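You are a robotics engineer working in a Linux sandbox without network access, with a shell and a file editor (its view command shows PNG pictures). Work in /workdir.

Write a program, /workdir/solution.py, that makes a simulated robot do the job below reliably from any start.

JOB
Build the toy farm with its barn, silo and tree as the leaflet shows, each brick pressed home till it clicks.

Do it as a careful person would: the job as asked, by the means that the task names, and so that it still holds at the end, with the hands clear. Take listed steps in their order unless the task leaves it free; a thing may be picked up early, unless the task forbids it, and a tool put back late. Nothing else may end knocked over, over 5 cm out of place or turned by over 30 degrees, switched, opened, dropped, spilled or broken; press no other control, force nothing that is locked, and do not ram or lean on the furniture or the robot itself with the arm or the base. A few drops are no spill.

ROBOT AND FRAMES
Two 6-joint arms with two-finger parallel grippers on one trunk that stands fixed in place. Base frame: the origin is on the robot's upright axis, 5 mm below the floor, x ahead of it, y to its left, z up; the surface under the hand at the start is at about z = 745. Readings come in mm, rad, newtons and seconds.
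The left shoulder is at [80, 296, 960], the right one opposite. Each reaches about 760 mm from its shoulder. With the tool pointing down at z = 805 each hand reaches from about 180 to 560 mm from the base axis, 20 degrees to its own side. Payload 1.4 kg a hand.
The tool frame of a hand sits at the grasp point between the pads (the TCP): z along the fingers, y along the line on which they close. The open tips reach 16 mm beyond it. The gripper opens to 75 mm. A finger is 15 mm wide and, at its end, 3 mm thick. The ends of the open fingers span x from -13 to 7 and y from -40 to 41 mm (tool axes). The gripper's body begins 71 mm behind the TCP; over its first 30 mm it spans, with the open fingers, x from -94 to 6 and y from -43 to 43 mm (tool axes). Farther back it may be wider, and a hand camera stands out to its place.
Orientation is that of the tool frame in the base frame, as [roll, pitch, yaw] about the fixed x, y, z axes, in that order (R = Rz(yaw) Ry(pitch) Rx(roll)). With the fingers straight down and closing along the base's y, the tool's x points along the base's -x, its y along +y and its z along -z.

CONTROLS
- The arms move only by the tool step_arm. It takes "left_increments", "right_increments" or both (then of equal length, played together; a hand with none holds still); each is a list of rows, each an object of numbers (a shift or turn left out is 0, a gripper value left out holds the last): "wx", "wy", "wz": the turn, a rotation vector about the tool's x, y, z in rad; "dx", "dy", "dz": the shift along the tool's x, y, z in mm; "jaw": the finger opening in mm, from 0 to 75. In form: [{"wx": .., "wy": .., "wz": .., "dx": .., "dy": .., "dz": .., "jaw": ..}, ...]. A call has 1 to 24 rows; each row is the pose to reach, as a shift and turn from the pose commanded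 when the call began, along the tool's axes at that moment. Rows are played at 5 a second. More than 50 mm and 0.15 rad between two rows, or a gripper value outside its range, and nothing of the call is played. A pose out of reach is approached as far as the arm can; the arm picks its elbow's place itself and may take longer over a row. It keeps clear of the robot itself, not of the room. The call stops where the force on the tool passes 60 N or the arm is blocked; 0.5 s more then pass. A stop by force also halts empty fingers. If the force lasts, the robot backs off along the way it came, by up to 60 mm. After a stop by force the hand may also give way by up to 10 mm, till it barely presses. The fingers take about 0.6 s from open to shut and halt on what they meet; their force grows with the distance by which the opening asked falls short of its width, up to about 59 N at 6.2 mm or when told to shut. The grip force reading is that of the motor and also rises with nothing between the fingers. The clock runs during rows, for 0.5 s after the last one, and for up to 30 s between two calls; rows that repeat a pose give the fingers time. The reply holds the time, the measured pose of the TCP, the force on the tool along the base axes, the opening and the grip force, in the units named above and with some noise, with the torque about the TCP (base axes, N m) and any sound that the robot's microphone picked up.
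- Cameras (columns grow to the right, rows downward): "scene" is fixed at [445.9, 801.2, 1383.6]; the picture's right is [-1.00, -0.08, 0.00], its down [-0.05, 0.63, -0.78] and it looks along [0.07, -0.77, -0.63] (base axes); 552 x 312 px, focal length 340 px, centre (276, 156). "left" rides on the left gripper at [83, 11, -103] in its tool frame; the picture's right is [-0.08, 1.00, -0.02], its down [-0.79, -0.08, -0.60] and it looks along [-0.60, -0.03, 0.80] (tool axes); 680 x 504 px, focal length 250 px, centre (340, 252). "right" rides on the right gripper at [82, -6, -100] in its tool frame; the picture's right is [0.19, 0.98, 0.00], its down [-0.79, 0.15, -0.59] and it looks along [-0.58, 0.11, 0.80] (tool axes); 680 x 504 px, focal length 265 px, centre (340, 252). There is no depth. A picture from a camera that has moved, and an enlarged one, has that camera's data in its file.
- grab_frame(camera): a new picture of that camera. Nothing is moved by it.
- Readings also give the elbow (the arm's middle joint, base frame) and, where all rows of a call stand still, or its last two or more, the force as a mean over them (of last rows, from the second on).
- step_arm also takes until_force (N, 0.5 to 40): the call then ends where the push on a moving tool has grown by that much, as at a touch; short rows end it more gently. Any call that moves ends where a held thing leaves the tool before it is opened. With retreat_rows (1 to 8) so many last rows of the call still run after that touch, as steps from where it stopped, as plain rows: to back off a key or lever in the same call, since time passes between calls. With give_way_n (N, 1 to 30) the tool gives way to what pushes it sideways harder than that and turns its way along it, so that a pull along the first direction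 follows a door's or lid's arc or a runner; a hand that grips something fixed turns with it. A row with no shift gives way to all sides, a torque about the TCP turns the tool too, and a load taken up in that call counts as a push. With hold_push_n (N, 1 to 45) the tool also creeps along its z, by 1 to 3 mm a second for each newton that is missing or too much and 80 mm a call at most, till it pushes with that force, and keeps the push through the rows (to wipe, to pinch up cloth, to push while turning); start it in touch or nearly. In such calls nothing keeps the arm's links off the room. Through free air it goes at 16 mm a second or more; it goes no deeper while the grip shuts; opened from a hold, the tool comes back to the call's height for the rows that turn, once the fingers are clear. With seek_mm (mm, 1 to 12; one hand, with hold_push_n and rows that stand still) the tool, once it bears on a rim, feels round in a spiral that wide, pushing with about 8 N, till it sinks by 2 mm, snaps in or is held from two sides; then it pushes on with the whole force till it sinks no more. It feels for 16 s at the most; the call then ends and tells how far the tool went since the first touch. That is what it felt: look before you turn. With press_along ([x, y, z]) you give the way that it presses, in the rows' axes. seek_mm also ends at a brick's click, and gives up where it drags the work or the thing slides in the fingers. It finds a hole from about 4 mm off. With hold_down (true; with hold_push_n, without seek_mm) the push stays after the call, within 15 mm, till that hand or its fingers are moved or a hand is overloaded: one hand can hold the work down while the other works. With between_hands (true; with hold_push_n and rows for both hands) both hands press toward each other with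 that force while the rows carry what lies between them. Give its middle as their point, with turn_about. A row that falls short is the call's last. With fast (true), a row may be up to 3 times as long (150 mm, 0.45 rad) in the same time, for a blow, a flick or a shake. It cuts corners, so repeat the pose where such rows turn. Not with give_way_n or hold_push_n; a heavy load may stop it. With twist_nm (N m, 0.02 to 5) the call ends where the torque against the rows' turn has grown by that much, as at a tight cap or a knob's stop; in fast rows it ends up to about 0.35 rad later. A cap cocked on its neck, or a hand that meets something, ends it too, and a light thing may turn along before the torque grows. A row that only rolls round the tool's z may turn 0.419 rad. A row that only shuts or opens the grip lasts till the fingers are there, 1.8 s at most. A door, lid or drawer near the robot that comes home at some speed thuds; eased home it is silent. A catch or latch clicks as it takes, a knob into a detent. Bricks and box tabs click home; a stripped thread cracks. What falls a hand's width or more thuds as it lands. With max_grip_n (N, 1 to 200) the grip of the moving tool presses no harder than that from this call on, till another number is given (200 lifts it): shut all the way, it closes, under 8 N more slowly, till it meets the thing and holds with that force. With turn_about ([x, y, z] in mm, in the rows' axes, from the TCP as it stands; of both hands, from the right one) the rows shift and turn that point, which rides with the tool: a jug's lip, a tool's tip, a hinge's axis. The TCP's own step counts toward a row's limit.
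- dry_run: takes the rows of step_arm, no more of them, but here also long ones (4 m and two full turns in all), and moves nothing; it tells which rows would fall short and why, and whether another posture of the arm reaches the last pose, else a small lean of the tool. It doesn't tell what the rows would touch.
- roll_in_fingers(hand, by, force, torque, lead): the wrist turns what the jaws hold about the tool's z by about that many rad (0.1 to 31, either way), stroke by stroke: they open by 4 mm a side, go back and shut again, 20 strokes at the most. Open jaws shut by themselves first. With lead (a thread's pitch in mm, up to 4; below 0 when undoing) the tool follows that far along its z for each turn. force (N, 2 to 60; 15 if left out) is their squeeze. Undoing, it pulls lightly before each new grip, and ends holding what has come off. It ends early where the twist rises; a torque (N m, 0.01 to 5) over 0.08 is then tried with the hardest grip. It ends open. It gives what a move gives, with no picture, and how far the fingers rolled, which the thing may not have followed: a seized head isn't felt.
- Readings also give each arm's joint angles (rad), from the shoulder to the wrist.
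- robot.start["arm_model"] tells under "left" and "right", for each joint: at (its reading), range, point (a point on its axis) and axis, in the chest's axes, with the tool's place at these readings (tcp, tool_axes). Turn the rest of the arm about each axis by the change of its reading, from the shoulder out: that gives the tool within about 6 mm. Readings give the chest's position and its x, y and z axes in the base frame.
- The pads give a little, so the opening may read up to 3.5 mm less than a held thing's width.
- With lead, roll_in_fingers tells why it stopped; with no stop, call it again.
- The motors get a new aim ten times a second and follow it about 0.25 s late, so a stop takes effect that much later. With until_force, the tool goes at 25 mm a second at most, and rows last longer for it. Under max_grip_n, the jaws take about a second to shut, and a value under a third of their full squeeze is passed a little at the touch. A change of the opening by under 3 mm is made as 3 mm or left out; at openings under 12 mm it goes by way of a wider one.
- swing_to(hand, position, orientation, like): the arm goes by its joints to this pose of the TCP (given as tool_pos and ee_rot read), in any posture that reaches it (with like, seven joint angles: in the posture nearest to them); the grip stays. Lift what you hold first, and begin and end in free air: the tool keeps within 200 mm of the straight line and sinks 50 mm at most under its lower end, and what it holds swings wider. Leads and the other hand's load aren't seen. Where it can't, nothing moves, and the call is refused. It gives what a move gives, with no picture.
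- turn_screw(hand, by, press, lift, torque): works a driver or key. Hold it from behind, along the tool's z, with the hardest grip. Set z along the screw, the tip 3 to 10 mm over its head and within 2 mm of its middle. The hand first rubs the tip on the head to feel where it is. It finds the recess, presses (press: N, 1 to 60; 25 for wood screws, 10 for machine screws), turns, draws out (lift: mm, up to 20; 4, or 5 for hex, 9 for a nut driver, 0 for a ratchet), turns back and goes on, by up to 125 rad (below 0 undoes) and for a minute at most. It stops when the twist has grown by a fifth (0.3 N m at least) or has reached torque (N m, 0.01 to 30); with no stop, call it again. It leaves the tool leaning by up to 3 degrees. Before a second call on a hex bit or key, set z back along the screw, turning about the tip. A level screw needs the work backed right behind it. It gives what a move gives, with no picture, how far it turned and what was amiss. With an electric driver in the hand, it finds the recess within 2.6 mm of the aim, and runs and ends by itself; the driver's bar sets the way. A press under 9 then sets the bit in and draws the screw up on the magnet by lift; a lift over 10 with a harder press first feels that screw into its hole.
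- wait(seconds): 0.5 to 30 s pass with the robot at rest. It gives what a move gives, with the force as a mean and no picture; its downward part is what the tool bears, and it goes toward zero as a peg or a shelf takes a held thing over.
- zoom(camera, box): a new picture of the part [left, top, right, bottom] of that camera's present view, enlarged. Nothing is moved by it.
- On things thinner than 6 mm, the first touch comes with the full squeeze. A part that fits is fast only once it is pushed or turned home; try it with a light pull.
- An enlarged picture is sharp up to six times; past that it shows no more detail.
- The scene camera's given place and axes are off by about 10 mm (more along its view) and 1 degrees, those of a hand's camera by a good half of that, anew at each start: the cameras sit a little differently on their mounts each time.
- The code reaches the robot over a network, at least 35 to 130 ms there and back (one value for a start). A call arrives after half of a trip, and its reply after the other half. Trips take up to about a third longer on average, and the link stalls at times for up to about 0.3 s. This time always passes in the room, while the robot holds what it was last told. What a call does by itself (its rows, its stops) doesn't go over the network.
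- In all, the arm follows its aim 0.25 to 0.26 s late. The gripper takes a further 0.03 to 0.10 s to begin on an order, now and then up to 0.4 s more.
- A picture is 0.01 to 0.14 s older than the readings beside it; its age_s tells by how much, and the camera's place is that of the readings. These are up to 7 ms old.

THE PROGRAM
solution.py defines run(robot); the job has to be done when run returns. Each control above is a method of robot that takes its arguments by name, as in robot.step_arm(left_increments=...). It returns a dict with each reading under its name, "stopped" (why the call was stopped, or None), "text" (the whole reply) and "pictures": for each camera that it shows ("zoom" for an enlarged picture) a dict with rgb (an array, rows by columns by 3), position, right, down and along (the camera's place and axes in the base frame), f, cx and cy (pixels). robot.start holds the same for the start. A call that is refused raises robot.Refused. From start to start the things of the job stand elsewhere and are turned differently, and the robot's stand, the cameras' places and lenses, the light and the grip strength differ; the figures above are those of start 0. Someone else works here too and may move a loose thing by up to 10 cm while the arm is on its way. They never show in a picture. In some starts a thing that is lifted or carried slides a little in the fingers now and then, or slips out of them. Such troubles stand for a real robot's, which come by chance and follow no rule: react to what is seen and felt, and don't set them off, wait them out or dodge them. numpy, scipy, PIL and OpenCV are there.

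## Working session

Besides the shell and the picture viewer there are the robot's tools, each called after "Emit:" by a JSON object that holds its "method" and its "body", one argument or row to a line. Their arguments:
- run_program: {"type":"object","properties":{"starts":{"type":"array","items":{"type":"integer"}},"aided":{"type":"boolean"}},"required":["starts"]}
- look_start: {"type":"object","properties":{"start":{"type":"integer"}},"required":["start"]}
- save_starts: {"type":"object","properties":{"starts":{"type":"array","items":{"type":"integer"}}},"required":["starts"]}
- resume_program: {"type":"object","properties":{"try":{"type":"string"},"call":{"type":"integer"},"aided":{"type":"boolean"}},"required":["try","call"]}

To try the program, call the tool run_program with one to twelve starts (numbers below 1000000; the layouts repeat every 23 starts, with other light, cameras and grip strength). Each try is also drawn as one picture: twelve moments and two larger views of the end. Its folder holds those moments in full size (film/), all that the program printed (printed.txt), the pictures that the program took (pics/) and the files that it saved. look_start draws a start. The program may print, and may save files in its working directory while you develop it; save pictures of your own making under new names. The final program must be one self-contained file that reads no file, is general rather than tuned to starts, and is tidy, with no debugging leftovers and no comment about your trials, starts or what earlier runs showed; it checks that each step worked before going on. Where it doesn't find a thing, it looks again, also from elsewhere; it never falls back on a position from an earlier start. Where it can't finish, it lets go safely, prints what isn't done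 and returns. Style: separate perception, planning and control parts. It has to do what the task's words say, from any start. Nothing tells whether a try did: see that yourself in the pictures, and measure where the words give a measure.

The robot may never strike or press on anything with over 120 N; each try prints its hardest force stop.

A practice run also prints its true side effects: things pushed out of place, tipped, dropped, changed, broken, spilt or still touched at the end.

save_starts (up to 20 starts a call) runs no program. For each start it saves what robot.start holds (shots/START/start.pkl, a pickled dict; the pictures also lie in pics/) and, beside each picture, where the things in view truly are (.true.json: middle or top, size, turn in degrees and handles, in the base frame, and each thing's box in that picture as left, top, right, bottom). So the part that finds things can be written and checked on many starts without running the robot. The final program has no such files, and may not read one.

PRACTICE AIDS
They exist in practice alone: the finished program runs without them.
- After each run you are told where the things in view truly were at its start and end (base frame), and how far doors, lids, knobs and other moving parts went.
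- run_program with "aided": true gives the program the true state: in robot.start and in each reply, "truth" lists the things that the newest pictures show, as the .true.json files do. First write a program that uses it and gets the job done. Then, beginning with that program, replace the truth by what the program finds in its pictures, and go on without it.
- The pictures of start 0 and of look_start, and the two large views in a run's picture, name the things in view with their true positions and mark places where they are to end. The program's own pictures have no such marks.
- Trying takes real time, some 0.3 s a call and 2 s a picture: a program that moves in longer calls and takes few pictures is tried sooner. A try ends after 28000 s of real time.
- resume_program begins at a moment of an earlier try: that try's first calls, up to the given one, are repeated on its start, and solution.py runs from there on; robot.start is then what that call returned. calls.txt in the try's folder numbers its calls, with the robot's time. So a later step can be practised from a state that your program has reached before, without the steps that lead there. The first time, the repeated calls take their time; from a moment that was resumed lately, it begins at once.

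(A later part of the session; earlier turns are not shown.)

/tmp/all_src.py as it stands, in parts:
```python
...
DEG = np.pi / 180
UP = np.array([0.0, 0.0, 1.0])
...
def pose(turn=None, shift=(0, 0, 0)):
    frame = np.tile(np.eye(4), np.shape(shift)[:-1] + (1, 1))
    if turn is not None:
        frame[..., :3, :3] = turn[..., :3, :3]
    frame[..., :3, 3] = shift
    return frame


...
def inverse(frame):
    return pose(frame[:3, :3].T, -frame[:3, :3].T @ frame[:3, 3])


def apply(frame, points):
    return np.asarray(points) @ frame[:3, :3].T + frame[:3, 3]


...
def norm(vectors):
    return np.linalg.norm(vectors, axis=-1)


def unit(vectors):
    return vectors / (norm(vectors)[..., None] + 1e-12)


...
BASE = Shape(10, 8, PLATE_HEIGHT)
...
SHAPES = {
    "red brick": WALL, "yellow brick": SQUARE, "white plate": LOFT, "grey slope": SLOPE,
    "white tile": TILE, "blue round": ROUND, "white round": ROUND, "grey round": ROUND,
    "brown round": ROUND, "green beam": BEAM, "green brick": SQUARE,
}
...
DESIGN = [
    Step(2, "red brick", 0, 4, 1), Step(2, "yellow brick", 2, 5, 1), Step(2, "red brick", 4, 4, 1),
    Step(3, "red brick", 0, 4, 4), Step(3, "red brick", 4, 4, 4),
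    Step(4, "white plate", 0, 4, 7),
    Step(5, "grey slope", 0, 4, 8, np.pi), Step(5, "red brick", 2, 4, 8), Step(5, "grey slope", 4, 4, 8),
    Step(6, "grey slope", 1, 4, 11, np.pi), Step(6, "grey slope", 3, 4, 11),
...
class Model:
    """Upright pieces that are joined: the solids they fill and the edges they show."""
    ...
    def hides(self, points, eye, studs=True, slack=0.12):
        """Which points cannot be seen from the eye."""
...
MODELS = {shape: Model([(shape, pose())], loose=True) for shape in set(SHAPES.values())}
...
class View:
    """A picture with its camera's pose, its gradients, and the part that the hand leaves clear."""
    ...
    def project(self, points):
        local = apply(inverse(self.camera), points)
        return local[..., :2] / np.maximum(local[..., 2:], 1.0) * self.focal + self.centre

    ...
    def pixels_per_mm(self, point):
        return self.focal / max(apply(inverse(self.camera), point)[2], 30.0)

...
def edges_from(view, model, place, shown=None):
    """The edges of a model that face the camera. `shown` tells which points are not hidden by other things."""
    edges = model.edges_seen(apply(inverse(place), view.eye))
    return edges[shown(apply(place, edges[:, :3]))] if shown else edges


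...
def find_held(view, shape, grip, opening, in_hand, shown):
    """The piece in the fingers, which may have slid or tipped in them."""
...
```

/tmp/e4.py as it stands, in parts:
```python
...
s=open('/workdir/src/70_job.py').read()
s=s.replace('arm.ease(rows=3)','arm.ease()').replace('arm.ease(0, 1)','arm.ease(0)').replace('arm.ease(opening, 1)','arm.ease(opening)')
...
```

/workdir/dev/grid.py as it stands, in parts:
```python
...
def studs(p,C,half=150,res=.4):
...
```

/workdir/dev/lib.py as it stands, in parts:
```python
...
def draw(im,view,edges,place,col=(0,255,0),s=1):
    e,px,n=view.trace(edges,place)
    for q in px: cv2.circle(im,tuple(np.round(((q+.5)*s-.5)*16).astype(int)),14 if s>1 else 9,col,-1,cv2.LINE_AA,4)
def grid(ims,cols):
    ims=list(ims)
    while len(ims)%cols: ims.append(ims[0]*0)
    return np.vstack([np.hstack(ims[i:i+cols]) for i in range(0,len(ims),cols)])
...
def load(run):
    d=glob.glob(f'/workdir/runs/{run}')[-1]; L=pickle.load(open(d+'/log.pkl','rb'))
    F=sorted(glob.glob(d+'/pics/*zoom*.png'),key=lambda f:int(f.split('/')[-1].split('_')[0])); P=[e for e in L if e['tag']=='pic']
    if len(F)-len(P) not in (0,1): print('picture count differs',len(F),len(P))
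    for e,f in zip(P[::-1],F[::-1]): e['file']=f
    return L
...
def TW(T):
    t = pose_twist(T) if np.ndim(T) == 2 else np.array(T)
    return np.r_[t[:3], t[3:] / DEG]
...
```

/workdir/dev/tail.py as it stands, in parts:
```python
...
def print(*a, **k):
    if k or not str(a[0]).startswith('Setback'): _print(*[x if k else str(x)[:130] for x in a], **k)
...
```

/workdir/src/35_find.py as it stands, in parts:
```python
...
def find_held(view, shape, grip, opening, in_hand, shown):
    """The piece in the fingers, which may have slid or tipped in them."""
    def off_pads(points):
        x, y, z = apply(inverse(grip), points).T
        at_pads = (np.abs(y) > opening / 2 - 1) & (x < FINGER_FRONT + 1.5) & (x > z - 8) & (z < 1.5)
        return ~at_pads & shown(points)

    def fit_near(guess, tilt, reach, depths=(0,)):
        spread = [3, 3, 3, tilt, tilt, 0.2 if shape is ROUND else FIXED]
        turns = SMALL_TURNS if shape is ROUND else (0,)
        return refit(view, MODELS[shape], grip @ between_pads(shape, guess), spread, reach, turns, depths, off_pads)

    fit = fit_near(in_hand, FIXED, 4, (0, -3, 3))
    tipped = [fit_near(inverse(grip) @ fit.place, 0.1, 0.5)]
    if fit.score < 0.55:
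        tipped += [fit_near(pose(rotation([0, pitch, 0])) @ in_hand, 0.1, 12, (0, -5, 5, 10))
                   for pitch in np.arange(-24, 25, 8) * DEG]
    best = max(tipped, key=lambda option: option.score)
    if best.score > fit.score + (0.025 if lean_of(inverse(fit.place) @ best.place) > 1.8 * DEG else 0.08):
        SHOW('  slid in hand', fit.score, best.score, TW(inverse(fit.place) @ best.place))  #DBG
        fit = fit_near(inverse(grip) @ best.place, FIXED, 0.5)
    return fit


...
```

View /workdir/view/a.png

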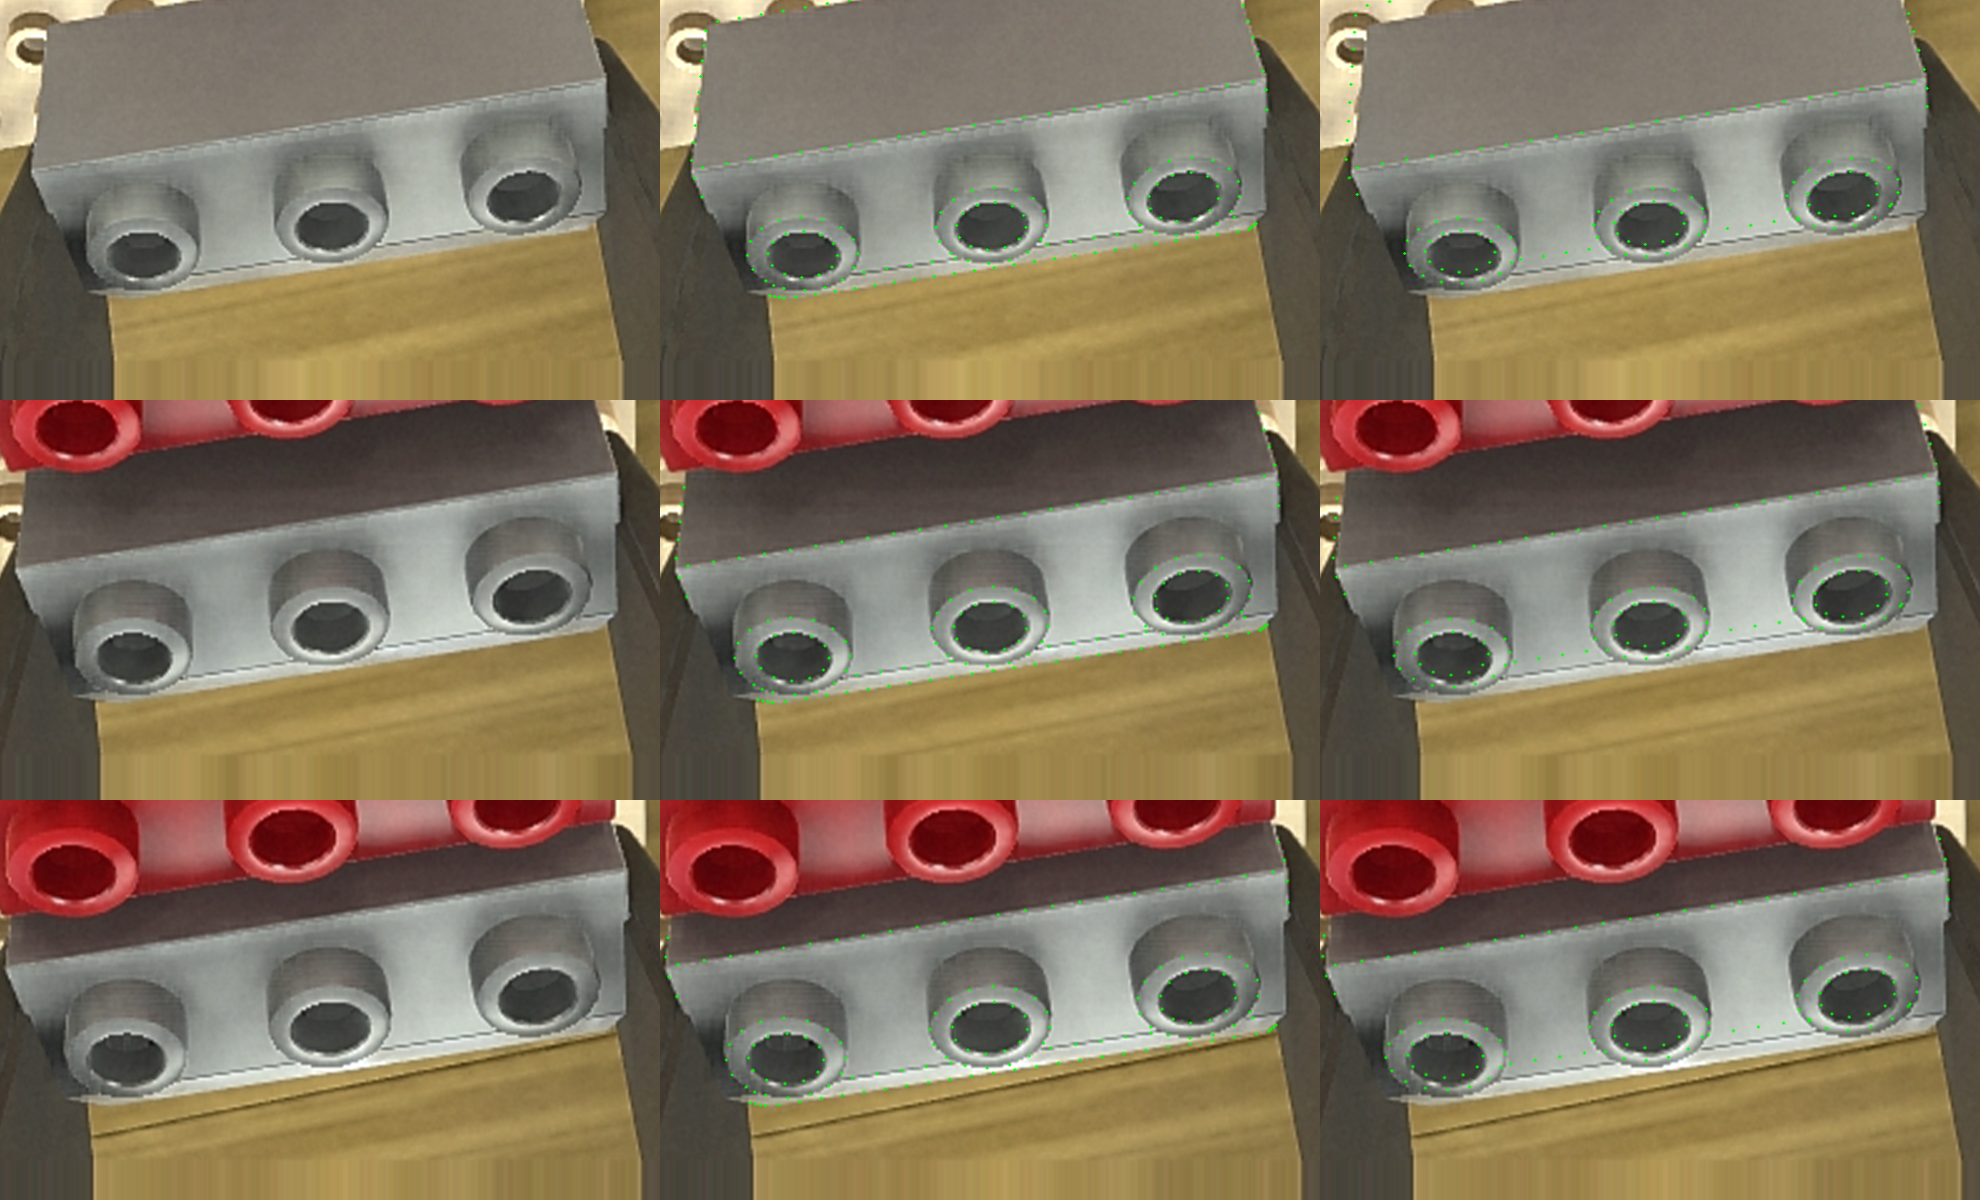

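```bash
cd /workdir && cat src/20_pieces.py
```

```text
# ======================================================================================
# The pieces and the leaflet's design
# ======================================================================================

PITCH = 16.0
BRICK_HEIGHT = 19.2
PLATE_HEIGHT = 6.4
SIDE_PLAY = 0.25
UNDER_PLAY = 0.25
SLOPE_LIP = 7.2
STUD_HEIGHT = 4.2
STUD_RADIUS = 4.6
STUD_BORE = 2.9
WALL_THICKNESS = 2.9
TUBE_RADIUS = 6.4


class Shape:
    """A piece's form. Its frame lies in the middle of the underside, with z up."""

    def __init__(self, columns, rows, height, form="box"):
        self.columns, self.rows, self.height, self.form = columns, rows, height, form
        self.half = np.array([columns, rows]) * PITCH / 2 - SIDE_PLAY
        self.radius = self.half[0] if form == "round" else norm(self.half)
        self.period = 2 * np.pi if form == "slope" else np.pi / 2 if columns == rows else np.pi
        self.centre = np.array([-2.5, 0, 0.43 * height] if form == "slope" else [0, 0, 0.5 * height])
        studded = {"tile": 0, "slope": 1}.get(form, columns)
        self.top = height + STUD_HEIGHT * bool(studded)
        self.studs = np.array([[(i - (columns - 1) / 2) * PITCH, (j - (rows - 1) / 2) * PITCH, self.top]
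                               for i in range(studded) for j in range(rows)]).reshape(-1, 3)
        x, y = self.half
        if form == "round":
            rim = direction(np.arange(16) * np.pi / 8) * x
            self.corners, self.lines = np.vstack([rim + UP * UNDER_PLAY, rim + UP * height]), []
            return
        profile = [(-x, UNDER_PLAY), (x, UNDER_PLAY), (x, height), (-x, height)]
        if form == "slope":
            profile[2:3] = [(x, SLOPE_LIP), (0, height)]
        ends = [np.array([[a, side, b] for a, b in profile]) for side in (-y, y)]
        self.corners = np.vstack(ends)
        self.lines = list(zip(*ends)) + [line for end in ends for line in zip(end, np.roll(end, 1, 0))]

    @property
    def outline(self):
        """Points whose hull holds the piece with its studs."""
        rims = self.studs[:, None] + STUD_RADIUS * direction(np.arange(8) * np.pi / 4)
        return np.vstack([self.corners, rims.reshape(-1, 3)])

    @property
    def skin(self):
        """Points spread over the piece's body."""
        corners = self.corners[::len(self.corners) // 32 + 1]
        return np.unique((corners[:, None] * 2 + corners).reshape(-1, 3) / 3, axis=0)


BASE = Shape(10, 8, PLATE_HEIGHT)
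WALL = Shape(2, 3, BRICK_HEIGHT)
SQUARE = Shape(2, 2, BRICK_HEIGHT)
BEAM = Shape(4, 2, BRICK_HEIGHT)
LOFT = Shape(6, 3, PLATE_HEIGHT)
SLOPE = Shape(2, 3, BRICK_HEIGHT, "slope")
TILE = Shape(2, 3, PLATE_HEIGHT, "tile")
ROUND = Shape(2, 2, BRICK_HEIGHT, "round")

SHAPES = {
    "red brick": WALL, "yellow brick": SQUARE, "white plate": LOFT, "grey slope": SLOPE,
    "white tile": TILE, "blue round": ROUND, "white round": ROUND, "grey round": ROUND,
    "brown round": ROUND, "green beam": BEAM, "green brick": SQUARE,
}


class Step:
    """One piece of the leaflet: its first column and row of studs, and its level in plate heights."""

    def __init__(self, number, kind, column, row, level, yaw=0.0):
        self.number, self.kind, self.shape = number, kind, SHAPES[kind]
        self.seat = flat_pose((column + (self.shape.columns - BASE.columns) / 2) * PITCH,
                              (row + (self.shape.rows - BASE.rows) / 2) * PITCH,
                              level * PLATE_HEIGHT, yaw)

    def __str__(self):
        return f"{self.kind} of step {self.number}"

    def bears(self, other):
        gap = other.seat[:3, 3] - self.seat[:3, 3]
        return abs(gap[2] - self.shape.height) < 1 and (np.abs(gap[:2]) < self.shape.half + other.shape.half).all()


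# Columns run to the right and rows upward in the leaflet's view from above.
DESIGN = [
    Step(2, "red brick", 0, 4, 1), Step(2, "yellow brick", 2, 5, 1), Step(2, "red brick", 4, 4, 1),
    Step(3, "red brick", 0, 4, 4), Step(3, "red brick", 4, 4, 4),
    Step(4, "white plate", 0, 4, 7),
    Step(5, "grey slope", 0, 4, 8, np.pi), Step(5, "red brick", 2, 4, 8), Step(5, "grey slope", 4, 4, 8),
    Step(6, "grey slope", 1, 4, 11, np.pi), Step(6, "grey slope", 3, 4, 11),
    Step(7, "white tile", 2, 4, 14),
    Step(8, "blue round", 8, 5, 1), Step(8, "white round", 8, 5, 4),
    Step(9, "blue round", 8, 5, 7), Step(9, "white round", 8, 5, 10), Step(9, "grey round", 8, 5, 13),
    Step(10, "brown round", 7, 0, 1), Step(10, "green beam", 6, 0, 4), Step(10, "green brick", 7, 0, 7),
]
TOP_PIECES = [step for step in DESIGN if not any(map(step.bears, DESIGN))]


class Model:
    """Upright pieces that are joined: the solids they fill and the edges they show."""

    def __init__(self, parts, loose=False):
        self.parts = parts
        self.prisms, self.drums, edges = [], [], []
        for shape, seat in parts:
            if shape.form == "round":
                self.drums.append([*seat[:3, 3] + UP * UNDER_PLAY, shape.radius, shape.height - UNDER_PLAY])
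                edges += [self._circle(seat[:3, 3] + UP * z, shape.radius, 48, 0) for z in (UNDER_PLAY, shape.height)]
            else:
                planes = ConvexHull(apply(seat, shape.corners)).equations
                self.prisms.append(np.unique(planes.round(5), axis=0))
                edges += [self._line(*apply(seat, line)) for line in shape.lines]
        self.cylinders = np.reshape(self.drums, (-1, 5))
        self.studs = np.vstack([apply(seat, shape.studs) for shape, seat in parts])
        self.studs = self.studs[self.distance(self.studs) > 0]
        for stud in self.studs:
            edges += [self._circle(stud, STUD_RADIUS, 16, -1), self._circle(stud, STUD_BORE, 12, 1)]
        self.edges = np.vstack(edges + (self._underside(parts[0][0]) if loose else []))
        pegs = [[x, y, z - STUD_HEIGHT, STUD_RADIUS, STUD_HEIGHT] for x, y, z in self.studs]
        self.cylinders = np.reshape(self.drums + pegs, (-1, 5))
        corners = np.vstack([apply(seat, shape.outline) for shape, seat in parts])
        self.low, self.high = corners.min(0), corners.max(0)

    # An edge sample is a point, a tangent and a sign: +1 where a stud's top gets brighter
    # outward, -1 where it gets darker, and 0 on the edges of a body.
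    @staticmethod
    def _circle(centre, radius, count, sign):
        angles = (np.arange(count) + 0.5) * 2 * np.pi / count
        return np.c_[centre + radius * direction(angles), direction(angles + np.pi / 2), np.full(count, sign)]

    @staticmethod
    def _line(start, end, sign=0):
        count = int(np.clip(norm(end - start) / 2, 2, 30))
        points = start + np.outer((np.arange(count) + 0.5) / count, end - start)
        return np.c_[points, np.tile(unit(end - start), (count, 1)), np.full(count, sign)]

    def _underside(self, shape):
        """The edges of the hollow in a piece and of the tubes in it. They are seen from below, which turns their signs."""
        if shape.form == "round":
            return [self._circle(UP * UNDER_PLAY, shape.radius - WALL_THICKNESS, 40, -1)]
        corners = np.c_[(shape.half - WALL_THICKNESS) * [[1, 1], [-1, 1], [-1, -1], [1, -1]], np.full(4, UNDER_PLAY)]
        edges = [self._line(start, end, -1) for start, end in zip(corners, np.roll(corners, -1, 0))]
        for column, row in itertools.product(range(1, shape.columns), range(1, shape.rows)):
            tube = np.array([(column - shape.columns / 2) * PITCH, (row - shape.rows / 2) * PITCH, UNDER_PLAY])
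            edges += [self._circle(tube, TUBE_RADIUS, 16, 1), self._circle(tube, STUD_RADIUS, 12, -1)]
        return edges

    def distance(self, points):
        """Roughly how far points are from the solids; below 0 inside."""
        x, y, z, radius, height = self.cylinders.T
        beside = np.hypot(points[:, :1] - x, points[:, 1:2] - y) - radius
        nearest = np.maximum(beside, np.abs(points[:, 2:] - z - height / 2) - height / 2).min(1, initial=np.inf)
        for planes in self.prisms:
            nearest = np.minimum(nearest, (points @ planes[:, :3].T + planes[:, 3]).max(1))
        return nearest

    def hides(self, points, eye, studs=True, slack=0.12):
        """Which points cannot be seen from the eye."""
        rays = eye - points
        hidden = np.zeros(len(points), bool)
        for planes in self.prisms:
            rate = rays @ planes[:, :3].T + 1e-9
            cross = -(points @ planes[:, :3].T + planes[:, 3] + slack) / rate
            hidden |= np.where(rate < 0, cross, 0).max(1).clip(0) < np.where(rate > 0, cross, 1).min(1)
        flat = (rays[:, :2] ** 2).sum(1) + 1e-9
        for x, y, z, radius, height in self.cylinders if studs else self.drums:
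            near = np.flatnonzero(~hidden & (np.minimum(points[:, 2], eye[2]) < z + height - slack))
            away, ray = points[near] - [x, y, z], rays[near]
            middle = -(away[:, :2] * ray[:, :2]).sum(1) / flat[near]
            span = middle ** 2 - ((away[:, :2] ** 2).sum(1) - (radius - slack) ** 2) / flat[near]
            half = np.sqrt(span.clip(0))
            low, high = (slack - away[:, 2]) / ray[:, 2], (height - slack - away[:, 2]) / ray[:, 2]
            enter = np.maximum(middle - half, np.minimum(low, high)).clip(0)
            hidden[near] = enter < np.minimum(middle + half, np.maximum(low, high))
        return hidden

    def edges_seen(self, eye):
        edges = [self.edges]
        for x, y, z, radius, height in self.drums if unit(eye)[2] > 0.4 else self.cylinders:
            away = eye[:2] - [x, y]
            if norm(away) > radius:
                for side in (-1, 1):
                    angle = np.arctan2(away[1], away[0]) + side * np.arccos(radius / norm(away))
                    foot = np.array([x, y, z]) + radius * direction(angle)
                    edges.append(self._line(foot, foot + UP * height))
        edges = np.vstack(edges)
        return edges[~self.hides(edges[:, :3], eye)]


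MODELS = {shape: Model([(shape, pose())], loose=True) for shape in set(SHAPES.values())}
```

```bash
cd /workdir && sed -n 200,446p src/60_planning.py
```

```text
def seats_of(step):
    """A step's seat, in each turn that leaves the piece looking the same."""
    return [step.seat @ flat_pose(0, 0, 0, yaw) for yaw in np.arange(0, 6.2, step.shape.period)]


def seatings(scene, arms, step):
    """For each arm and grasp that can press the step's piece home: the cost, and the seat in the plate's frame."""
    best = {}
    for arm, seat in itertools.product(arms, seats_of(step)):
        for grasp in GRASPS[step.shape]:
            grip = scene.base @ seat @ grasp.grip
            cost = 2 * reach_cost(arm, grip, SEAT_HOVER) + grasp.cost
            if grasp.tilt < STEEPEST_PRESS and cost < best.get((arm, grasp), [np.inf])[0]:
                cost += crowding_cost(scene, arm, grip, (grasp.width, grasp.opening(TIGHT_ROOM)))
                cost += sight_cost(scene, arm, step.shape, scene.base @ seat, grasp)
                if cost < best.get((arm, grasp), [np.inf])[0]:
                    best[arm, grasp] = cost, seat
    return best


def press_points(shape):
    """Where the fingertips can press on a piece: its middle first."""
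    if shape is SLOPE:
        return np.array([[-5.5, y, shape.top] for y in (0, -PITCH, PITCH)])
    length = np.eye(3)[shape.half.argmax()] * max(shape.half.max() - PITCH, PITCH / 2)
    return UP * shape.top + np.outer((0, -1, 1), length)


def plan_press(scene, arms, point):
    """An arm and a grip frame, in the plate's frame, that set the shut fingertips on a point of the farm, or None."""
    if scene.farm.distance(point + UP[None] * 3)[0] < 0:
        return None
    plans = []
    for arm, heading, tilt in itertools.product(arms, np.arange(4) * np.pi / 2, GRASP_TILTS):
        grip = hand_pose(point, heading, tilt) @ pose(None, -pressing_edge(tilt))
        hover = raised(scene.base @ grip, STUD_HEIGHT)
        cost = reach_cost(arm, hover, SEAT_HOVER) + 10 * abs(tilt)
        cost += crowding_cost(scene, arm, hover, [0])
        if np.isfinite(cost):
            plans.append((cost, (arm, grip, pressing_edge(tilt))))
    return min(plans, key=lambda plan: plan[0])[1] if plans else None


def pressing_edge(tilt):
    """The point of the fingertips that bears on a level face."""
    return np.array([FINGER_FRONT * np.sign(tilt), 0, 0])


def takings(scene, arms, piece):
    """The cost of each arm and grasp that can take a piece where it lies."""
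    costs = {}
    for arm in arms:
        for grasp in righting_grasps(arm, piece) if piece.stray else GRASPS[piece.shape]:
            grip = piece.place @ grasp.grip
            cost = reach_cost(arm, grip, grasp.hover)
            if np.isfinite(cost):
                cost += crowding_cost(scene, arm, grip, [grasp.opening()], [piece])
            if np.isfinite(cost):
                cost += sight_cost(scene, arm, piece.shape, piece.place, grasp)
            if np.isfinite(cost) and mishap_cost(scene, grip) < HOPELESS:
                costs[arm, grasp] = cost
    return costs


def costs_of(seats):
    return {key: cost for key, (cost, _) in seats.items()}


def plan_fetch(scene, arms, seats, pieces):
    """The best way to take one of the pieces straight to its seat: piece, arm, grasp and seat, or None."""
    plans = []
    for piece in pieces:
        for (arm, grasp), cost in takings(scene, arms, piece).items():
            if (arm, grasp) in seats:
                seat_cost, seat = seats[arm, grasp]
                plans.append((cost + seat_cost + norm(piece.middle - scene.base[:3, 3]) / 300, (piece, arm, grasp, seat)))
    return min(plans, key=lambda plan: plan[0])[1] if plans else None


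def free_spots(scene, piece, keep_clear):
    """Places on the table where a piece can be put down, and the room around each."""
    low, high = scene.ground.min(0), scene.ground.max(0)
    spots = np.mgrid[low[0]:high[0]:18, low[1]:high[1]:18].reshape(2, -1).T
    room = -inside_by(keep_clear, spots) - 8
    for other in scene.pieces:
        if other is not piece:
            room = np.minimum(room, norm(spots - other.middle[:2]) - other.shape.radius)
    room -= piece.shape.radius
    usable = (room > 8) & (inside_by(scene.ground, spots) > piece.shape.radius)
    return spots[usable], room[usable]


def plan_ferry(scene, piece, takes, onward, keep_clear):
    """One of the ways to take a piece, and where to put it for one of the onward ones: arm, grasp and place, or None.

    Failing that, the place is one that is easy to reach and near the middle between the arms.
    """
    takes = {key: cost + key[1].cost for key, cost in takes.items()}
    spots, room = free_spots(scene, piece, keep_clear)
    if not takes or not len(spots):
        return None
    yaws = np.arange(0, 2 * np.pi, np.pi / 6)
    places = np.array([pose(rotation(UP * yaw), np.c_[spots, np.full(len(spots), scene.table)]) for yaw in yaws])

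    def costs_at_places(options):
        chosen = varied(options)
        return chosen, np.array([options[arm, grasp] + sum(reach_cost(arm, places @ grip, grasp.hover) for grip in grasp.grips_at_rest)
                                 for arm, grasp in chosen])

    choices, put = costs_at_places(takes)
    detour = 30 + norm(spots - BETWEEN_ARMS) / 20 + 100 * (norm(spots - piece.middle[:2]) < 40)
    again = np.minimum(costs_at_places(onward)[1].min(0), detour) if onward else 0
    total = put + again + 40 / room + norm(spots - piece.middle[:2]) / 200
    least, plan = np.inf, None
    for index in np.argsort(total, axis=None)[:1500]:
        if total.flat[index] + 0.5 >= least:
            break
        choice, *where = np.unravel_index(index, total.shape)
        (arm, grasp), place = choices[choice], places[tuple(where)]
        cost = total.flat[index] + sight_cost(scene, arm, piece.shape, place @ grasp.rest, grasp)
        cost += sum(crowding_cost(scene, arm, place @ grip, [grasp.opening()], [piece]) for grip in grasp.grips_at_rest)
        if cost < least:
            least, plan = cost, (arm, grasp, place @ grasp.rest)
    SHOW('  ferry cost', least)  #DBG
    return plan


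def varied(options, most=24):
    """The cheapest options and an even choice of the others."""
    ranked = sorted(options, key=options.get)
    return ranked[:most // 2] + ranked[most // 2::max(1, len(ranked) * 2 // most)]


def neighbours(scene, pieces):
    """The other pieces that lie so near to some pieces that they may be in the hand's way, the nearest first."""
    gaps = {other: min(norm(other.middle - piece.middle) - piece.shape.radius for piece in pieces) - other.shape.radius
            for other in scene.pieces if other not in pieces}
    return [other for other in sorted(gaps, key=gaps.get) if gaps[other] < 40]


def wanted_drags(scene, arm, piece):
    """The ways that free a piece from the robot's shelf or the buildings, or bring it within easy reach, and their costs."""
    ways = direction(np.arange(24) * np.pi / 12)
    if piece.middle[0] < SHELF_HALF[0] + 90 and abs(piece.middle[1]) < SHELF_HALF[1] + 50:
        return [(80 * ways[0], 0)]
    away = (piece.middle - arm.linkage.foot) * [1, 1, 0]
    drags = [(-unit(away) * np.clip(norm(away) - EASY_REACH, 40, 200), 15)]
    local = apply(inverse(scene.base), piece.middle)
    if scene.buildings and scene.buildings.distance(local[None])[0] < piece.shape.radius + 25:
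        room = sum(scene.buildings.distance(local + ways * length) for length in (15, 30, 60))
        drags.append((60 * scene.base[:3, :3] @ ways[room.argmax()], 0))
    return drags


def drags_along(scene, arm, outline, way):
    """The cost, first grip frame and shift of each drag that takes a piece roughly one way.

    Steep fingers stand on the piece's top. Flat ones would slide off it, so they hook behind it if it is tall enough.
    """
    top, height = outline[outline[:, 2] > outline[:, 2].max() - 2].mean(0), np.ptp(outline[:, 2])
    pulls, drags = [], []
    for swerve, share in itertools.product(np.arange(-90, 91, 15) * DEG, (1, 0.7, 0.4)):
        shift = rotation(UP * swerve) @ way * share
        tipping = -inside_by(outline, top - 4 * unit(way) + 0.9 * height * unit(shift))
        pulls.append((3 * abs(swerve) + 2 * swerve ** 4 + 8 * (1 - share) + 0.7 * max(tipping, 0), shift))
    for tilt, roll in itertools.product(np.arange(5, 66, 5) * DEG, np.array([-130, -100, -70, 0, 70, 100, 130]) * DEG):
        hook = np.interp(tilt / DEG, (30, 40), (0, height > BRICK_HEIGHT))
        hold = top - unit(way) * np.interp(hook, (0, 1), (4, inside_by(outline, top)))
        first = hand_pose(hold + 2 * UP, np.arctan2(-way[1], -way[0]), tilt) @ flat_pose(0, 0, 0, roll) @ pose(None, hook * HOOK)
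        cost = reach_cost(arm, first, DRAG_HOVER, 0) + 3 * abs(tilt - 20 * DEG) + 8 * np.cos(roll) ** 4
        if np.isfinite(cost):
            drags += [(cost + 3 * mishap_cost(scene, first) + extra, first, shift) for extra, shift in pulls]
    return drags


def plan_drag(scene, arms, piece):
    """A way to draw a piece along under the shut fingers without tipping it: the arm and its first and last grip frame, or None."""
    outline = apply(piece.place, piece.shape.outline)
    plans = [(cost + extra, arm, first, shift) for arm in arms for way, extra in wanted_drags(scene, arm, piece)
             for cost, first, shift in drags_along(scene, arm, outline, way)]
    ignore = [piece, BASE] if piece.stray else [piece]
    for _, arm, first, shift in sorted(plans, key=lambda plan: plan[0]):
        shifts = np.linspace(0, shift, int(norm(shift) / 10) + 2)
        trail, grips = (apply(piece.place, piece.shape.skin) + shifts[2:, None]).reshape(-1, 3), shifted(first, shifts)
        if inside_by(scene.ground, piece.middle + shift) > 0 and scene.clearance(trail, np.full(len(trail), 6), ignore) > 0:
            if np.isfinite(reach_cost(arm, grips[-1], 0, 0)) and hand_clearance(scene, arm, grips, 0, ignore=[piece]) > 0:
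                return arm, first, grips[-1]
    return None


def plan_base_grip(scene, arms, shift):
    """An arm and a grip frame, in the plate's frame, that hold the plate by its studs all through a shift."""
    plans = []
    for arm, heading, tilt in itertools.product(arms, np.arange(4) * np.pi / 2, GRASP_TILTS):
        aside = direction(heading + np.pi / 2)
        points = BASE.studs + aside * PITCH / 2
        points = points[np.abs(points @ aside) < np.abs(aside[:2] @ BASE.half) - STUD_GRIP / 2]
        tips = points + direction(heading) * np.clip(8 * tilt, -3, 3) + UP * (FINGER_FRONT * abs(np.sin(tilt)) - STUD_HEIGHT)
        grips = hand_pose(tips, heading, tilt)
        costs = np.maximum(*(reach_cost(arm, shifted(scene.base, end) @ grips, HOVER) for end in (0, shift)))
        plans += zip(costs + norm(points) / 20 + 3 * abs(tilt), itertools.repeat(arm), grips)
    for cost, arm, grip in sorted(plans, key=lambda plan: plan[0]):
        grips = shifted(scene.base @ grip, np.linspace(0, shift, 12))
        if np.isfinite(cost) and hand_clearance(scene, arm, grips, STUD_GRIP + 4, ignore=[BASE]) > 0:
            return arm, grip
    return None


def plan_base_shift(scene, arms):
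    """The shift of the base plate, as small as will do, after which the arms reach every seat with ease."""
    shifts = np.mgrid[-240:241:12, -240:241:12, :1].reshape(3, -1).T
    corners = apply(scene.base, BASE.corners)
    shifts = shifts[inside_by(scene.ground, corners + shifts[:, None]).min(1) > -5]
    bases = shifted(scene.base, shifts)[:, None]
    cost = norm(shifts) / 120 + 1.0 * (norm(shifts) > 0)
    worst = np.zeros(len(shifts))
    for step in scene.to_build:
        grips = np.array([seat @ grasp.grip for seat in seats_of(step)[:1] for grasp in GRASPS[step.shape]
                          if grasp.cost < 0.5 and abs(grasp.grip[1, 1]) > (0.8 if step.shape is ROUND else 0.99)])
        easiest = np.min([reach_cost(arm, raised(bases @ grips, SEAT_HOVER)).min(1) for arm in arms], 0)
        worst = np.maximum(worst, easiest.clip(0, 50))
    cost += 2 * worst
    for index in np.argsort(cost)[:200]:
        cost[index] += 0.5 * len(pieces_in_way(scene, shifts[index])) - 100
    SHOW('base shift', shifts[cost.argmin()], 'worst', worst[cost.argmin()], 'unmoved', worst[norm(shifts) == 0])  #DBG
    return shifts[cost.argmin()]


def swept_by_base(scene, shift):
    corners = apply(scene.base, BASE.corners)
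    return np.vstack([corners, corners + shift])


def pieces_in_way(scene, shift):
    if not norm(shift):
        return []
    swept = swept_by_base(scene, shift)
    return [piece for piece in scene.pieces if inside_by(swept, apply(piece.place, piece.shape.skin)).max() > -12]


def away_from_neighbours(scene, step):
    """A level unit vector in the plate's frame that leads away from pieces right beside the seat, or zero."""
    beside = [step.seat[:3, 3] - other.seat[:3, 3] for other in scene.built]
    return unit(sum((gap * [1, 0, 0] for gap in beside if abs(gap[2]) < 1 and norm(gap) < 2.2 * PITCH), np.zeros(3)))
```

```bash
cd /workdir && for f in runs/03[1-9]*/trace.txt runs/04*/trace.txt; do awk -v r=$(basename $(dirname $f)) '/PLACE|PUT/{k=$3" "$4" "$5} /slid in hand/{print r,k,$0}' $f; done | sed 's/slid in hand//; s/  */ /g' | cut -c1-110 > /tmp/slid.txt; wc -l /tmp/slid.txt; awk '{print $3,$4}' /tmp/slid.txt | sort | uniq -c; cat /tmp/slid.txt | head -90
```

```text
34 /tmp/slid.txt
      4 blue round
      1 brown round
      3 grey round
     12 grey slope
      3 red brick
      4 white plate
      7 white tile
031_start121 PUT red brick [280 380s] 0.43 0.77 [-2.3 0. -1. 0.3 5.3 -0. ]
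031_start121 PLACE white plate [445 592s] -0.01 0.31 [-11.6 4.9 2.3 -0.4 25.4 0.1]
034_start138 PLACE grey slope [566 674s] 0.51 0.73 [ 1.5 0. 0.8 0. -4.2 0. ]
034_start138 PLACE grey slope [609 706s] 0.46 0.64 [-14.9 0. -0.6 -0.3 -6.3 -0. ]
034_start138 PLACE grey slope [611 708s] 0.69 0.79 [-0.9 0.5 -0.4 1.6 3. 0. ]
034_start139 PLACE blue round [821 1151s] 0.5 0.58 [-0.1 -0.1 -0.2 0.4 1.4 0.7]
034_start140 PLACE grey slope [354 460s] 0.51 0.55 [-0. 0. 0.7 0.2 2.1 -0. ]
034_start140 PLACE grey slope [357 462s] 0.51 0.54 [-6.8 0.1 -1.6 0.2 14.1 -0. ]
034_start140 PLACE grey slope [360 466s] 0.44 0.49 [ 6.2 -0.1 2.5 -0. -15.6 -0. ]
034_start143 PUT grey slope [630 749s] 0.8 0.88 [-0.8 -0.1 -0.2 -0.2 0.7 -0. ]
034_start143 PLACE white tile [748 898s] 0.81 0.9 [-0.1 0. -0.1 -0. -0.9 -0. ]
034_start144 PLACE grey round [676 831s] 0.45 0.56 [-0.2 -0. 0.1 0.4 0. 0.1]
034_start145 PLACE white plate [277 343s] 0.82 0.92 [-1.2 -0. 1.1 -0.1 1.2 0.1]
034_start146 PLACE grey slope [511 630s] 0.59 0.68 [ 0.4 0. 0.2 0.2 -1.2 -0. ]
034_start147 PUT grey slope [413 511s] 0.78 0.88 [-0.2 -0.1 -0. -0.4 0.2 0. ]
034_start147 PUT grey slope [555 695s] 0.31 0.43 [-5. -6.5 -0.4 -0.3 -0.6 8. ]
038_start151 PLACE white plate [334 398s] 0.81 0.92 [ 1.6 -0.2 1.5 -0.3 -1.3 -0. ]
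038_start153 PLACE brown round [814 1038s] 0.54 0.61 [ 0.1 -0.2 0.7 -1. -2.1 0. ]
038_start155 PLACE red brick [225 304s] 0.58 0.66 [ 0.1 0. 0.1 0.1 -0.6 0. ]
038_start155 PLACE grey slope [639 824s] 0.48 0.73 [-14.3 0.3 0.6 0.3 -3.9 0. ]
038_start156 PLACE blue round [641 785s] 0.63 0.71 [-0.1 -0.1 -0.1 -0.7 0.6 -0.2]
038_start162 PLACE blue round [613 794s] 0.55 0.63 [-0.2 0.1 -0. 0.7 1.3 0.6]
045_start207 PUT red brick [279 361s] 0.42 0.79 [-1.6 0. -1. 0. 4.8 -0. ]
045_start207 PLACE grey round [839 1085s] 0.46 0.54 [-0.6 3.4 -1.5 3.3 0.2 0.3]
045_start207 PLACE grey round [844 1092s] 0.52 0.57 [ 0.4 -2. 0.9 -2.8 -0.9 -1.2]
045_start212 PLACE white plate [401 526s] 0.84 0.94 [-1.3 0. 1. -0.1 0.9 0. ]
045_start213 PLACE blue round [692 855s] 0.53 0.61 [-0.4 -0.3 0.2 -0.5 0.5 -0.1]
045_start214 PLACE white tile [554 729s] 0.86 0.96 [ 0.2 0.2 -0.2 0.1 -2.7 -0. ]
045_start214 PLACE white tile [557 731s] 0.84 0.96 [ 0.2 0.3 -0.2 -0. -2.6 -0. ]
045_start214 PLACE white tile [570 741s] 0.85 0.97 [ 0.2 0.2 -0.2 -0. -2.5 -0. ]
045_start214 PLACE white tile [572 742s] 0.87 0.96 [ 0.2 0.2 -0.2 -0. -2.5 -0. ]
045_start214 PLACE white tile [574 744s] 0.86 0.96 [ 0.2 0.1 -0.3 -0.3 -2.5 -0. ]
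045_start214 PLACE white tile [579 748s] 0.89 0.95 [ 0.1 0.2 -0.2 0.3 -2.1 -0. ]
045_start220 PLACE grey slope [461 566s] 0.54 0.58 [-2.9 -0.1 -0.6 -0.1 5.7 0. ]
```

```bash
cd /workdir/dev && cat > h2.py <<'EOF'
from lib import *
# collects the first in-hand look of each grasp, and the last one
D=[]
for d in sorted(glob.glob('/workdir/runs/*/log.pkl')):
    run=d.split('/')[-2]
    if int(run[:3]) not in (31,34,38,45): continue
    L=load(run); first=True; built=0; base=None; group=None
    for i,e in enumerate(L):
        if e['tag']=='pic': pic=e
        if e['tag']=='base': built,base=e['built'],e['place']
        if e['tag']=='fit' and e['stage']=='low': group=None
        if e['tag']=='fit' and e['stage']=='hand':
            b=L[i+1] if i+1<len(L) and L[i+1]['tag']=='base' else None
            if group is None: group=[]; D.append(group)
            group.append(dict(run=run,pic=pic,kind=e['kind'],place=e['place'],expected=e['expected'],built=b['built'] if b else built,base=base,newbase=b and b['place'],call=e['call']))
pickle.dump(D,open('/tmp/held.pkl','wb')); print(len(D),sum(map(len,D)))
EOF
python h2.py; cat > h3.py <<'EOF'
from lib import *
D=pickle.load(open('/tmp/held.pkl','rb'))
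FARMS={}
def setup(g):
    e=g['pic']; bgr=cv2.imread(e['file']); v=View(dict(e['pic'],rgb=bgr[...,::-1]),e['camera']); v.bgr=bgr
    n=g['built']
    if n not in FARMS: FARMS[n]=Model([(BASE,pose())]+[(s.shape,s.seat) for s in DESIGN[:n]])
    shown=lambda p: ~FARMS[n].hides(*(apply(inverse(g['base']),x) for x in (p,v.eye)),True,slack=-.7)
    return v,shown
if __name__=='__main__':
  R=[]
  for G in D:
    g=G[0]
    if g['kind']!=sys.argv[1]: continue
    v,shown=setup(g); e=g['pic']; sh=SHAPES[g['kind']]
    f=find_held(v,sh,e['grip'],e['opening'],inverse(e['grip'])@g['expected'],shown)
    eye=apply(inverse(f.place),v.eye)-UP*sh.height
    R.append((round(np.arctan2(eye[1],eye[0])/DEG/90)%4,round(np.arcsin(unit(eye)[2])/DEG),round(float(f.outline),2),round(float(f.studs),2),g['run'],g['call'],TW(inverse(g['expected'])@f.place)))
  import collections
  B=collections.defaultdict(list)
  for r in R: B[r[0],r[1]//4*4].append(np.r_[r[2],r[3],r[6]])
  for k in sorted(B): a=np.array(B[k]); print(k,len(a),a.mean(0),a[:,:2].min(0),a[:,2:].std(0))
EOF
python h3.py 'grey slope'
```

```text
974 4997
(0, -64) 1 [ 0.97  1.03  0.02 -0.12 -0.49 -0.01 -0.    0.01] [0.97 1.03] [0. 0. 0. 0. 0. 0.]
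(0, -24) 1 [ 0.89  1.    0.09  0.07  0.09  0.01 -0.03 -0.  ] [0.89 1.  ] [0. 0. 0. 0. 0. 0.]
(0, -16) 1 [ 0.9   0.97  0.57 -0.14 -0.19  0.01  0.   -0.  ] [0.9  0.97] [0. 0. 0. 0. 0. 0.]
(0, 12) 3 [ 0.89  0.76 -0.95 -0.05  0.83 -0.02  0.32 -0.01] [0.87 0.69] [1.24 0.02 0.19 0.01 0.31 0.  ]
(0, 16) 1 [ 0.81  0.94 -0.62  0.04  2.12 -0.    0.01 -0.  ] [0.81 0.94] [0. 0. 0. 0. 0. 0.]
(0, 20) 2 [ 0.84  0.76 -0.32  0.01  1.24  0.01  0.    0.01] [0.81 0.67] [0.38 0.03 0.46 0.01 0.   0.01]
(0, 24) 3 [ 0.79  0.8   0.4   0.03  1.24 -0.    0.   -0.  ] [0.69 0.69] [0.09 0.06 1.07 0.01 0.   0.  ]
(0, 28) 9 [ 0.79  0.53 -0.33  0.02  1.1  -0.    0.16 -0.  ] [0.67 0.35] [1.03 0.03 1.45 0.01 0.44 0.01]
(0, 32) 10 [ 0.83  0.45  0.08 -0.01  1.05  0.    0.    0.  ] [0.73 0.22] [0.41 0.05 1.16 0.01 0.   0.  ]
(0, 36) 26 [0.81 0.5  0.11 0.02 0.58 0.   0.   0.  ] [0.68 0.31] [0.47 0.05 0.34 0.01 0.   0.01]
(0, 40) 22 [ 0.85  0.42  0.09 -0.01  0.48 -0.    0.   -0.  ] [0.68 0.19] [0.38 0.03 0.34 0.01 0.   0.01]
(0, 44) 18 [ 0.85  0.39  0.09 -0.01  0.47  0.   -0.    0.  ] [0.63 0.25] [0.27 0.05 0.44 0.01 0.   0.01]
(0, 48) 3 [ 0.86  0.44  0.05 -0.04  0.48 -0.   -0.   -0.  ] [0.79 0.38] [0.33 0.03 0.2  0.01 0.   0.01]
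(0, 52) 1 [ 0.84  0.76 -0.04  0.06 -0.39  0.01  0.    0.01] [0.84 0.76] [0. 0. 0. 0. 0. 0.]
(0, 56) 1 [ 0.85  0.82 -0.05  0.01  0.51  0.01 -0.    0.02] [0.85 0.82] [0. 0. 0. 0. 0. 0.]
(0, 68) 1 [ 0.82  1.08  0.56 -0.02 -0.13  0.01 -0.01  0.01] [0.82 1.08] [0. 0. 0. 0. 0. 0.]
(1, -8) 1 [ 0.37  0.5  -4.35 -6.63 -0.61 -0.   -0.    8.  ] [0.37 0.5 ] [0. 0. 0. 0. 0. 0.]
(2, -56) 1 [ 0.96  0.99  0.09 -0.04  0.2  -0.01 -0.02 -0.01] [0.96 0.99] [0. 0. 0. 0. 0. 0.]
(2, -48) 1 [ 0.95  0.97 -0.82  0.03 -1.37  0.01 -0.01  0.01] [0.95 0.97] [0. 0. 0. 0. 0. 0.]
(2, 8) 1 [ 0.86  0.84  0.61 -0.1   1.41 -0.01  0.    0.  ] [0.86 0.84] [0. 0. 0. 0. 0. 0.]
(2, 12) 2 [ 0.87  0.76  1.07  0.09  2.05 -0.    0.    0.  ] [0.84 0.71] [1.6  0.05 2.26 0.01 0.   0.  ]
(2, 20) 1 [ 0.84  0.73  0.33  0.1   0.63 -0.    0.    0.  ] [0.84 0.73] [0. 0. 0. 0. 0. 0.]
(2, 24) 9 [ 0.83  0.46  0.26  0.01  0.71  0.    0.   -0.  ] [0.71 0.26] [0.72 0.05 0.65 0.   0.   0.  ]
(2, 28) 11 [ 0.84  0.57  0.22 -0.02  0.65  0.    0.   -0.  ] [0.71 0.29] [0.39 0.07 0.76 0.   0.   0.  ]
(2, 32) 15 [ 0.83  0.53  0.36  0.02  0.9   0.   -0.   -0.  ] [0.64 0.32] [0.49 0.05 1.01 0.   0.   0.  ]
(2, 36) 17 [ 0.81  0.51 -0.18 -0.02  0.52  0.    0.33 -0.  ] [0.56 0.31] [0.81 0.07 0.92 0.   1.34 0.  ]
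(2, 40) 17 [ 0.84  0.57  0.04 -0.01  0.52  0.   -0.   -0.  ] [0.69 0.36] [0.37 0.05 0.39 0.01 0.01 0.01]
(2, 44) 18 [ 0.82  0.56  0.11 -0.02  0.51 -0.   -0.    0.  ] [0.72 0.26] [0.22 0.06 0.55 0.01 0.01 0.  ]
(2, 48) 10 [ 0.8   0.86  0.16 -0.01  0.27  0.   -0.    0.  ] [0.74 0.73] [0.38 0.04 0.32 0.   0.   0.  ]
(2, 52) 5 [ 0.8   0.92 -0.18  0.02 -0.05  0.    0.   -0.  ] [0.77 0.88] [0.37 0.06 0.23 0.01 0.   0.01]
(2, 60) 1 [ 0.86  1.09 -0.31 -0.02  2.03  0.01  0.01 -0.01] [0.86 1.09] [0. 0. 0. 0. 0. 0.]
(3, 52) 1 [ 0.82  0.83  0.19 -0.98 -0.18  0.    0.02 -0.01] [0.82 0.83] [0. 0. 0. 0. 0. 0.]
```

```bash
cd /workdir/dev && python h3.py 'red brick' | awk '$3>3'; python h3.py 'yellow brick' | awk '$3>2'
```

```text
(0, 24) 5 [ 0.8   0.66 -0.44 -0.01  1.27 -0.   -0.   -0.  ] [0.73 0.51] [0.6  0.03 0.94 0.01 0.   0.  ]
(0, 32) 5 [ 0.83  0.67  0.09  0.02  0.55 -0.   -0.   -0.  ] [0.8  0.62] [0.93 0.02 0.61 0.   0.   0.  ]
(0, 36) 10 [ 0.85  0.64 -0.12  0.05  0.26 -0.   -0.    0.  ] [0.77 0.58] [0.32 0.07 0.48 0.   0.   0.  ]
(0, 40) 11 [ 0.85  0.54 -0.11  0.02  0.23  0.    0.    0.  ] [0.76 0.42] [0.3  0.03 0.21 0.01 0.   0.01]
(0, 44) 9 [ 0.83  0.58 -0.09  0.02  0.13 -0.01  0.   -0.  ] [0.74 0.5 ] [0.22 0.06 0.15 0.   0.   0.  ]
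(1, 16) 4 [ 0.89  0.85  0.02  0.08  1.05  0.   -0.   -0.  ] [0.85 0.79] [0.03 0.16 0.55 0.01 0.   0.01]
(1, 20) 7 [ 0.9   0.83 -0.01 -0.06  0.76  0.    0.    0.01] [0.83 0.78] [0.04 0.35 0.51 0.01 0.01 0.  ]
(1, 24) 8 [ 0.82  0.79  0.05 -0.01  0.51  0.    0.   -0.  ] [0.76 0.62] [0.04 0.38 0.17 0.01 0.01 0.01]
(1, 28) 6 [ 0.88  0.83  0.01 -0.17  0.57 -0.    0.    0.  ] [0.83 0.75] [0.1  0.19 0.26 0.   0.01 0.01]
(1, 32) 8 [ 0.82  0.67  0.01  0.03  0.88 -0.   -0.   -0.  ] [0.76 0.61] [0.05 0.45 0.76 0.   0.   0.  ]
(1, 36) 15 [ 0.83  0.61 -0.   -0.02  0.59 -0.    0.    0.  ] [0.75 0.51] [0.05 0.41 0.82 0.   0.   0.  ]
(1, 40) 18 [ 0.88  0.61 -0.   -0.03  0.58 -0.    0.    0.  ] [0.73 0.48] [0.06 0.54 0.96 0.   0.   0.01]
(1, 44) 20 [ 0.86  0.65 -0.02  0.04  0.26 -0.    0.    0.  ] [0.67 0.56] [0.08 0.35 0.29 0.01 0.01 0.01]
(2, 24) 7 [ 0.82  0.74  0.35  0.01  0.49 -0.    0.    0.  ] [0.74 0.66] [0.76 0.05 0.55 0.01 0.   0.  ]
(2, 28) 16 [ 0.82  0.7   0.21 -0.03  1.06 -0.    0.    0.  ] [0.74 0.56] [0.58 0.06 0.95 0.   0.   0.  ]
(2, 32) 19 [ 0.82  0.65  0.06  0.    0.46  0.    0.   -0.  ] [0.73 0.52] [0.43 0.05 0.51 0.   0.   0.  ]
(2, 36) 20 [ 0.83  0.64  0.22 -0.01  0.63  0.    0.   -0.  ] [0.75 0.49] [0.42 0.05 0.67 0.01 0.   0.  ]
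(2, 40) 14 [ 0.9   0.56 -0.01  0.    0.32 -0.    0.    0.  ] [0.8  0.48] [0.33 0.04 0.33 0.01 0.   0.01]
(2, 44) 20 [ 0.85  0.57  0.07 -0.    0.39 -0.   -0.    0.  ] [0.72 0.43] [0.27 0.07 0.35 0.01 0.   0.01]
(3, 40) 8 [ 0.87  0.63  0.03 -0.37  0.49  0.    0.   -0.  ] [0.76 0.49] [0.06 0.41 0.37 0.   0.   0.01]
(3, 44) 12 [ 0.86  0.66  0.03 -0.35  0.56  0.    0.   -0.  ] [0.8  0.62] [0.08 0.41 0.35 0.   0.   0.  ]
(1, 36) 3 [ 0.84  0.62  0.06  0.05  0.66  0.   -0.   -0.  ] [0.76 0.52] [0.03 0.27 0.41 0.   0.   0.  ]
(1, 40) 3 [ 0.91  0.58 -0.06 -0.35  0.28 -0.    0.    0.  ] [0.88 0.54] [0.02 0.3  0.05 0.   0.   0.  ]
(2, 24) 3 [ 0.83  0.67  0.22  0.01  1.87  0.    0.   -0.  ] [0.78 0.55] [0.14 0.02 0.54 0.   0.   0.  ]
(2, 32) 3 [ 0.84  0.77 -0.31  0.02  0.65 -0.   -0.    0.  ] [0.74 0.68] [0.36 0.05 0.17 0.   0.   0.  ]
(2, 36) 10 [ 0.86  0.6  -0.15 -0.01  0.33  0.   -0.   -0.  ] [0.82 0.5 ] [0.51 0.05 0.37 0.   0.   0.  ]
(2, 48) 5 [ 0.88  0.61 -0.12  0.01  0.14  0.   -0.   -0.  ] [0.84 0.54] [0.23 0.05 0.12 0.   0.   0.  ]
(3, 36) 5 [ 0.85  0.54  0.02 -0.22  0.39 -0.   -0.    0.  ] [0.7  0.48] [0.07 0.2  0.23 0.   0.   0.  ]
```

```bash
cd /workdir/dev && cat > h4.py <<'EOF'
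from h3 import *
import collections
# mean profile across the middle of a stud, along the view direction, in mm normal to the view
ims=[]
for kind,side in (('grey slope',0),('grey slope',2),('red brick',2),('red brick',1),('yellow brick',2),('white round',None),('blue round',None),('white plate',None)):
  n=0
  for G in D[::3]:
    g=G[min(1,len(G)-1)]
    if g['kind']!=kind: continue
    v,shown=setup(g); sh=SHAPES[kind]; pl=g['place']
    eye=apply(inverse(pl),v.eye)-UP*sh.height
    el=np.arcsin(unit(eye)[2])/DEG
    if side is not None and round(np.arctan2(eye[1],eye[0])/DEG/90)%4!=side or not 34<el<50: continue
    st=sh.studs[np.argmin(norm(sh.studs-eye))]
    c=v.project(apply(pl,st-UP*3)); S=20/v.pixels_per_mm(apply(pl,st))
    im=cv2.resize(v.bgr,None,fx=S,fy=S,interpolation=cv2.INTER_CUBIC)
    draw(im,v,edges_from(v,MODELS[sh],pl,shown),pl,(0,255,0),S)
    ims.append(cv2.getRectSubPix(im,(330,330),tuple(c*S))); n+=1
    if n==2: break
cv2.imwrite('/workdir/view/a.png',grid(ims,4))
EOF
python h4.py
```

```text
(no output)
```

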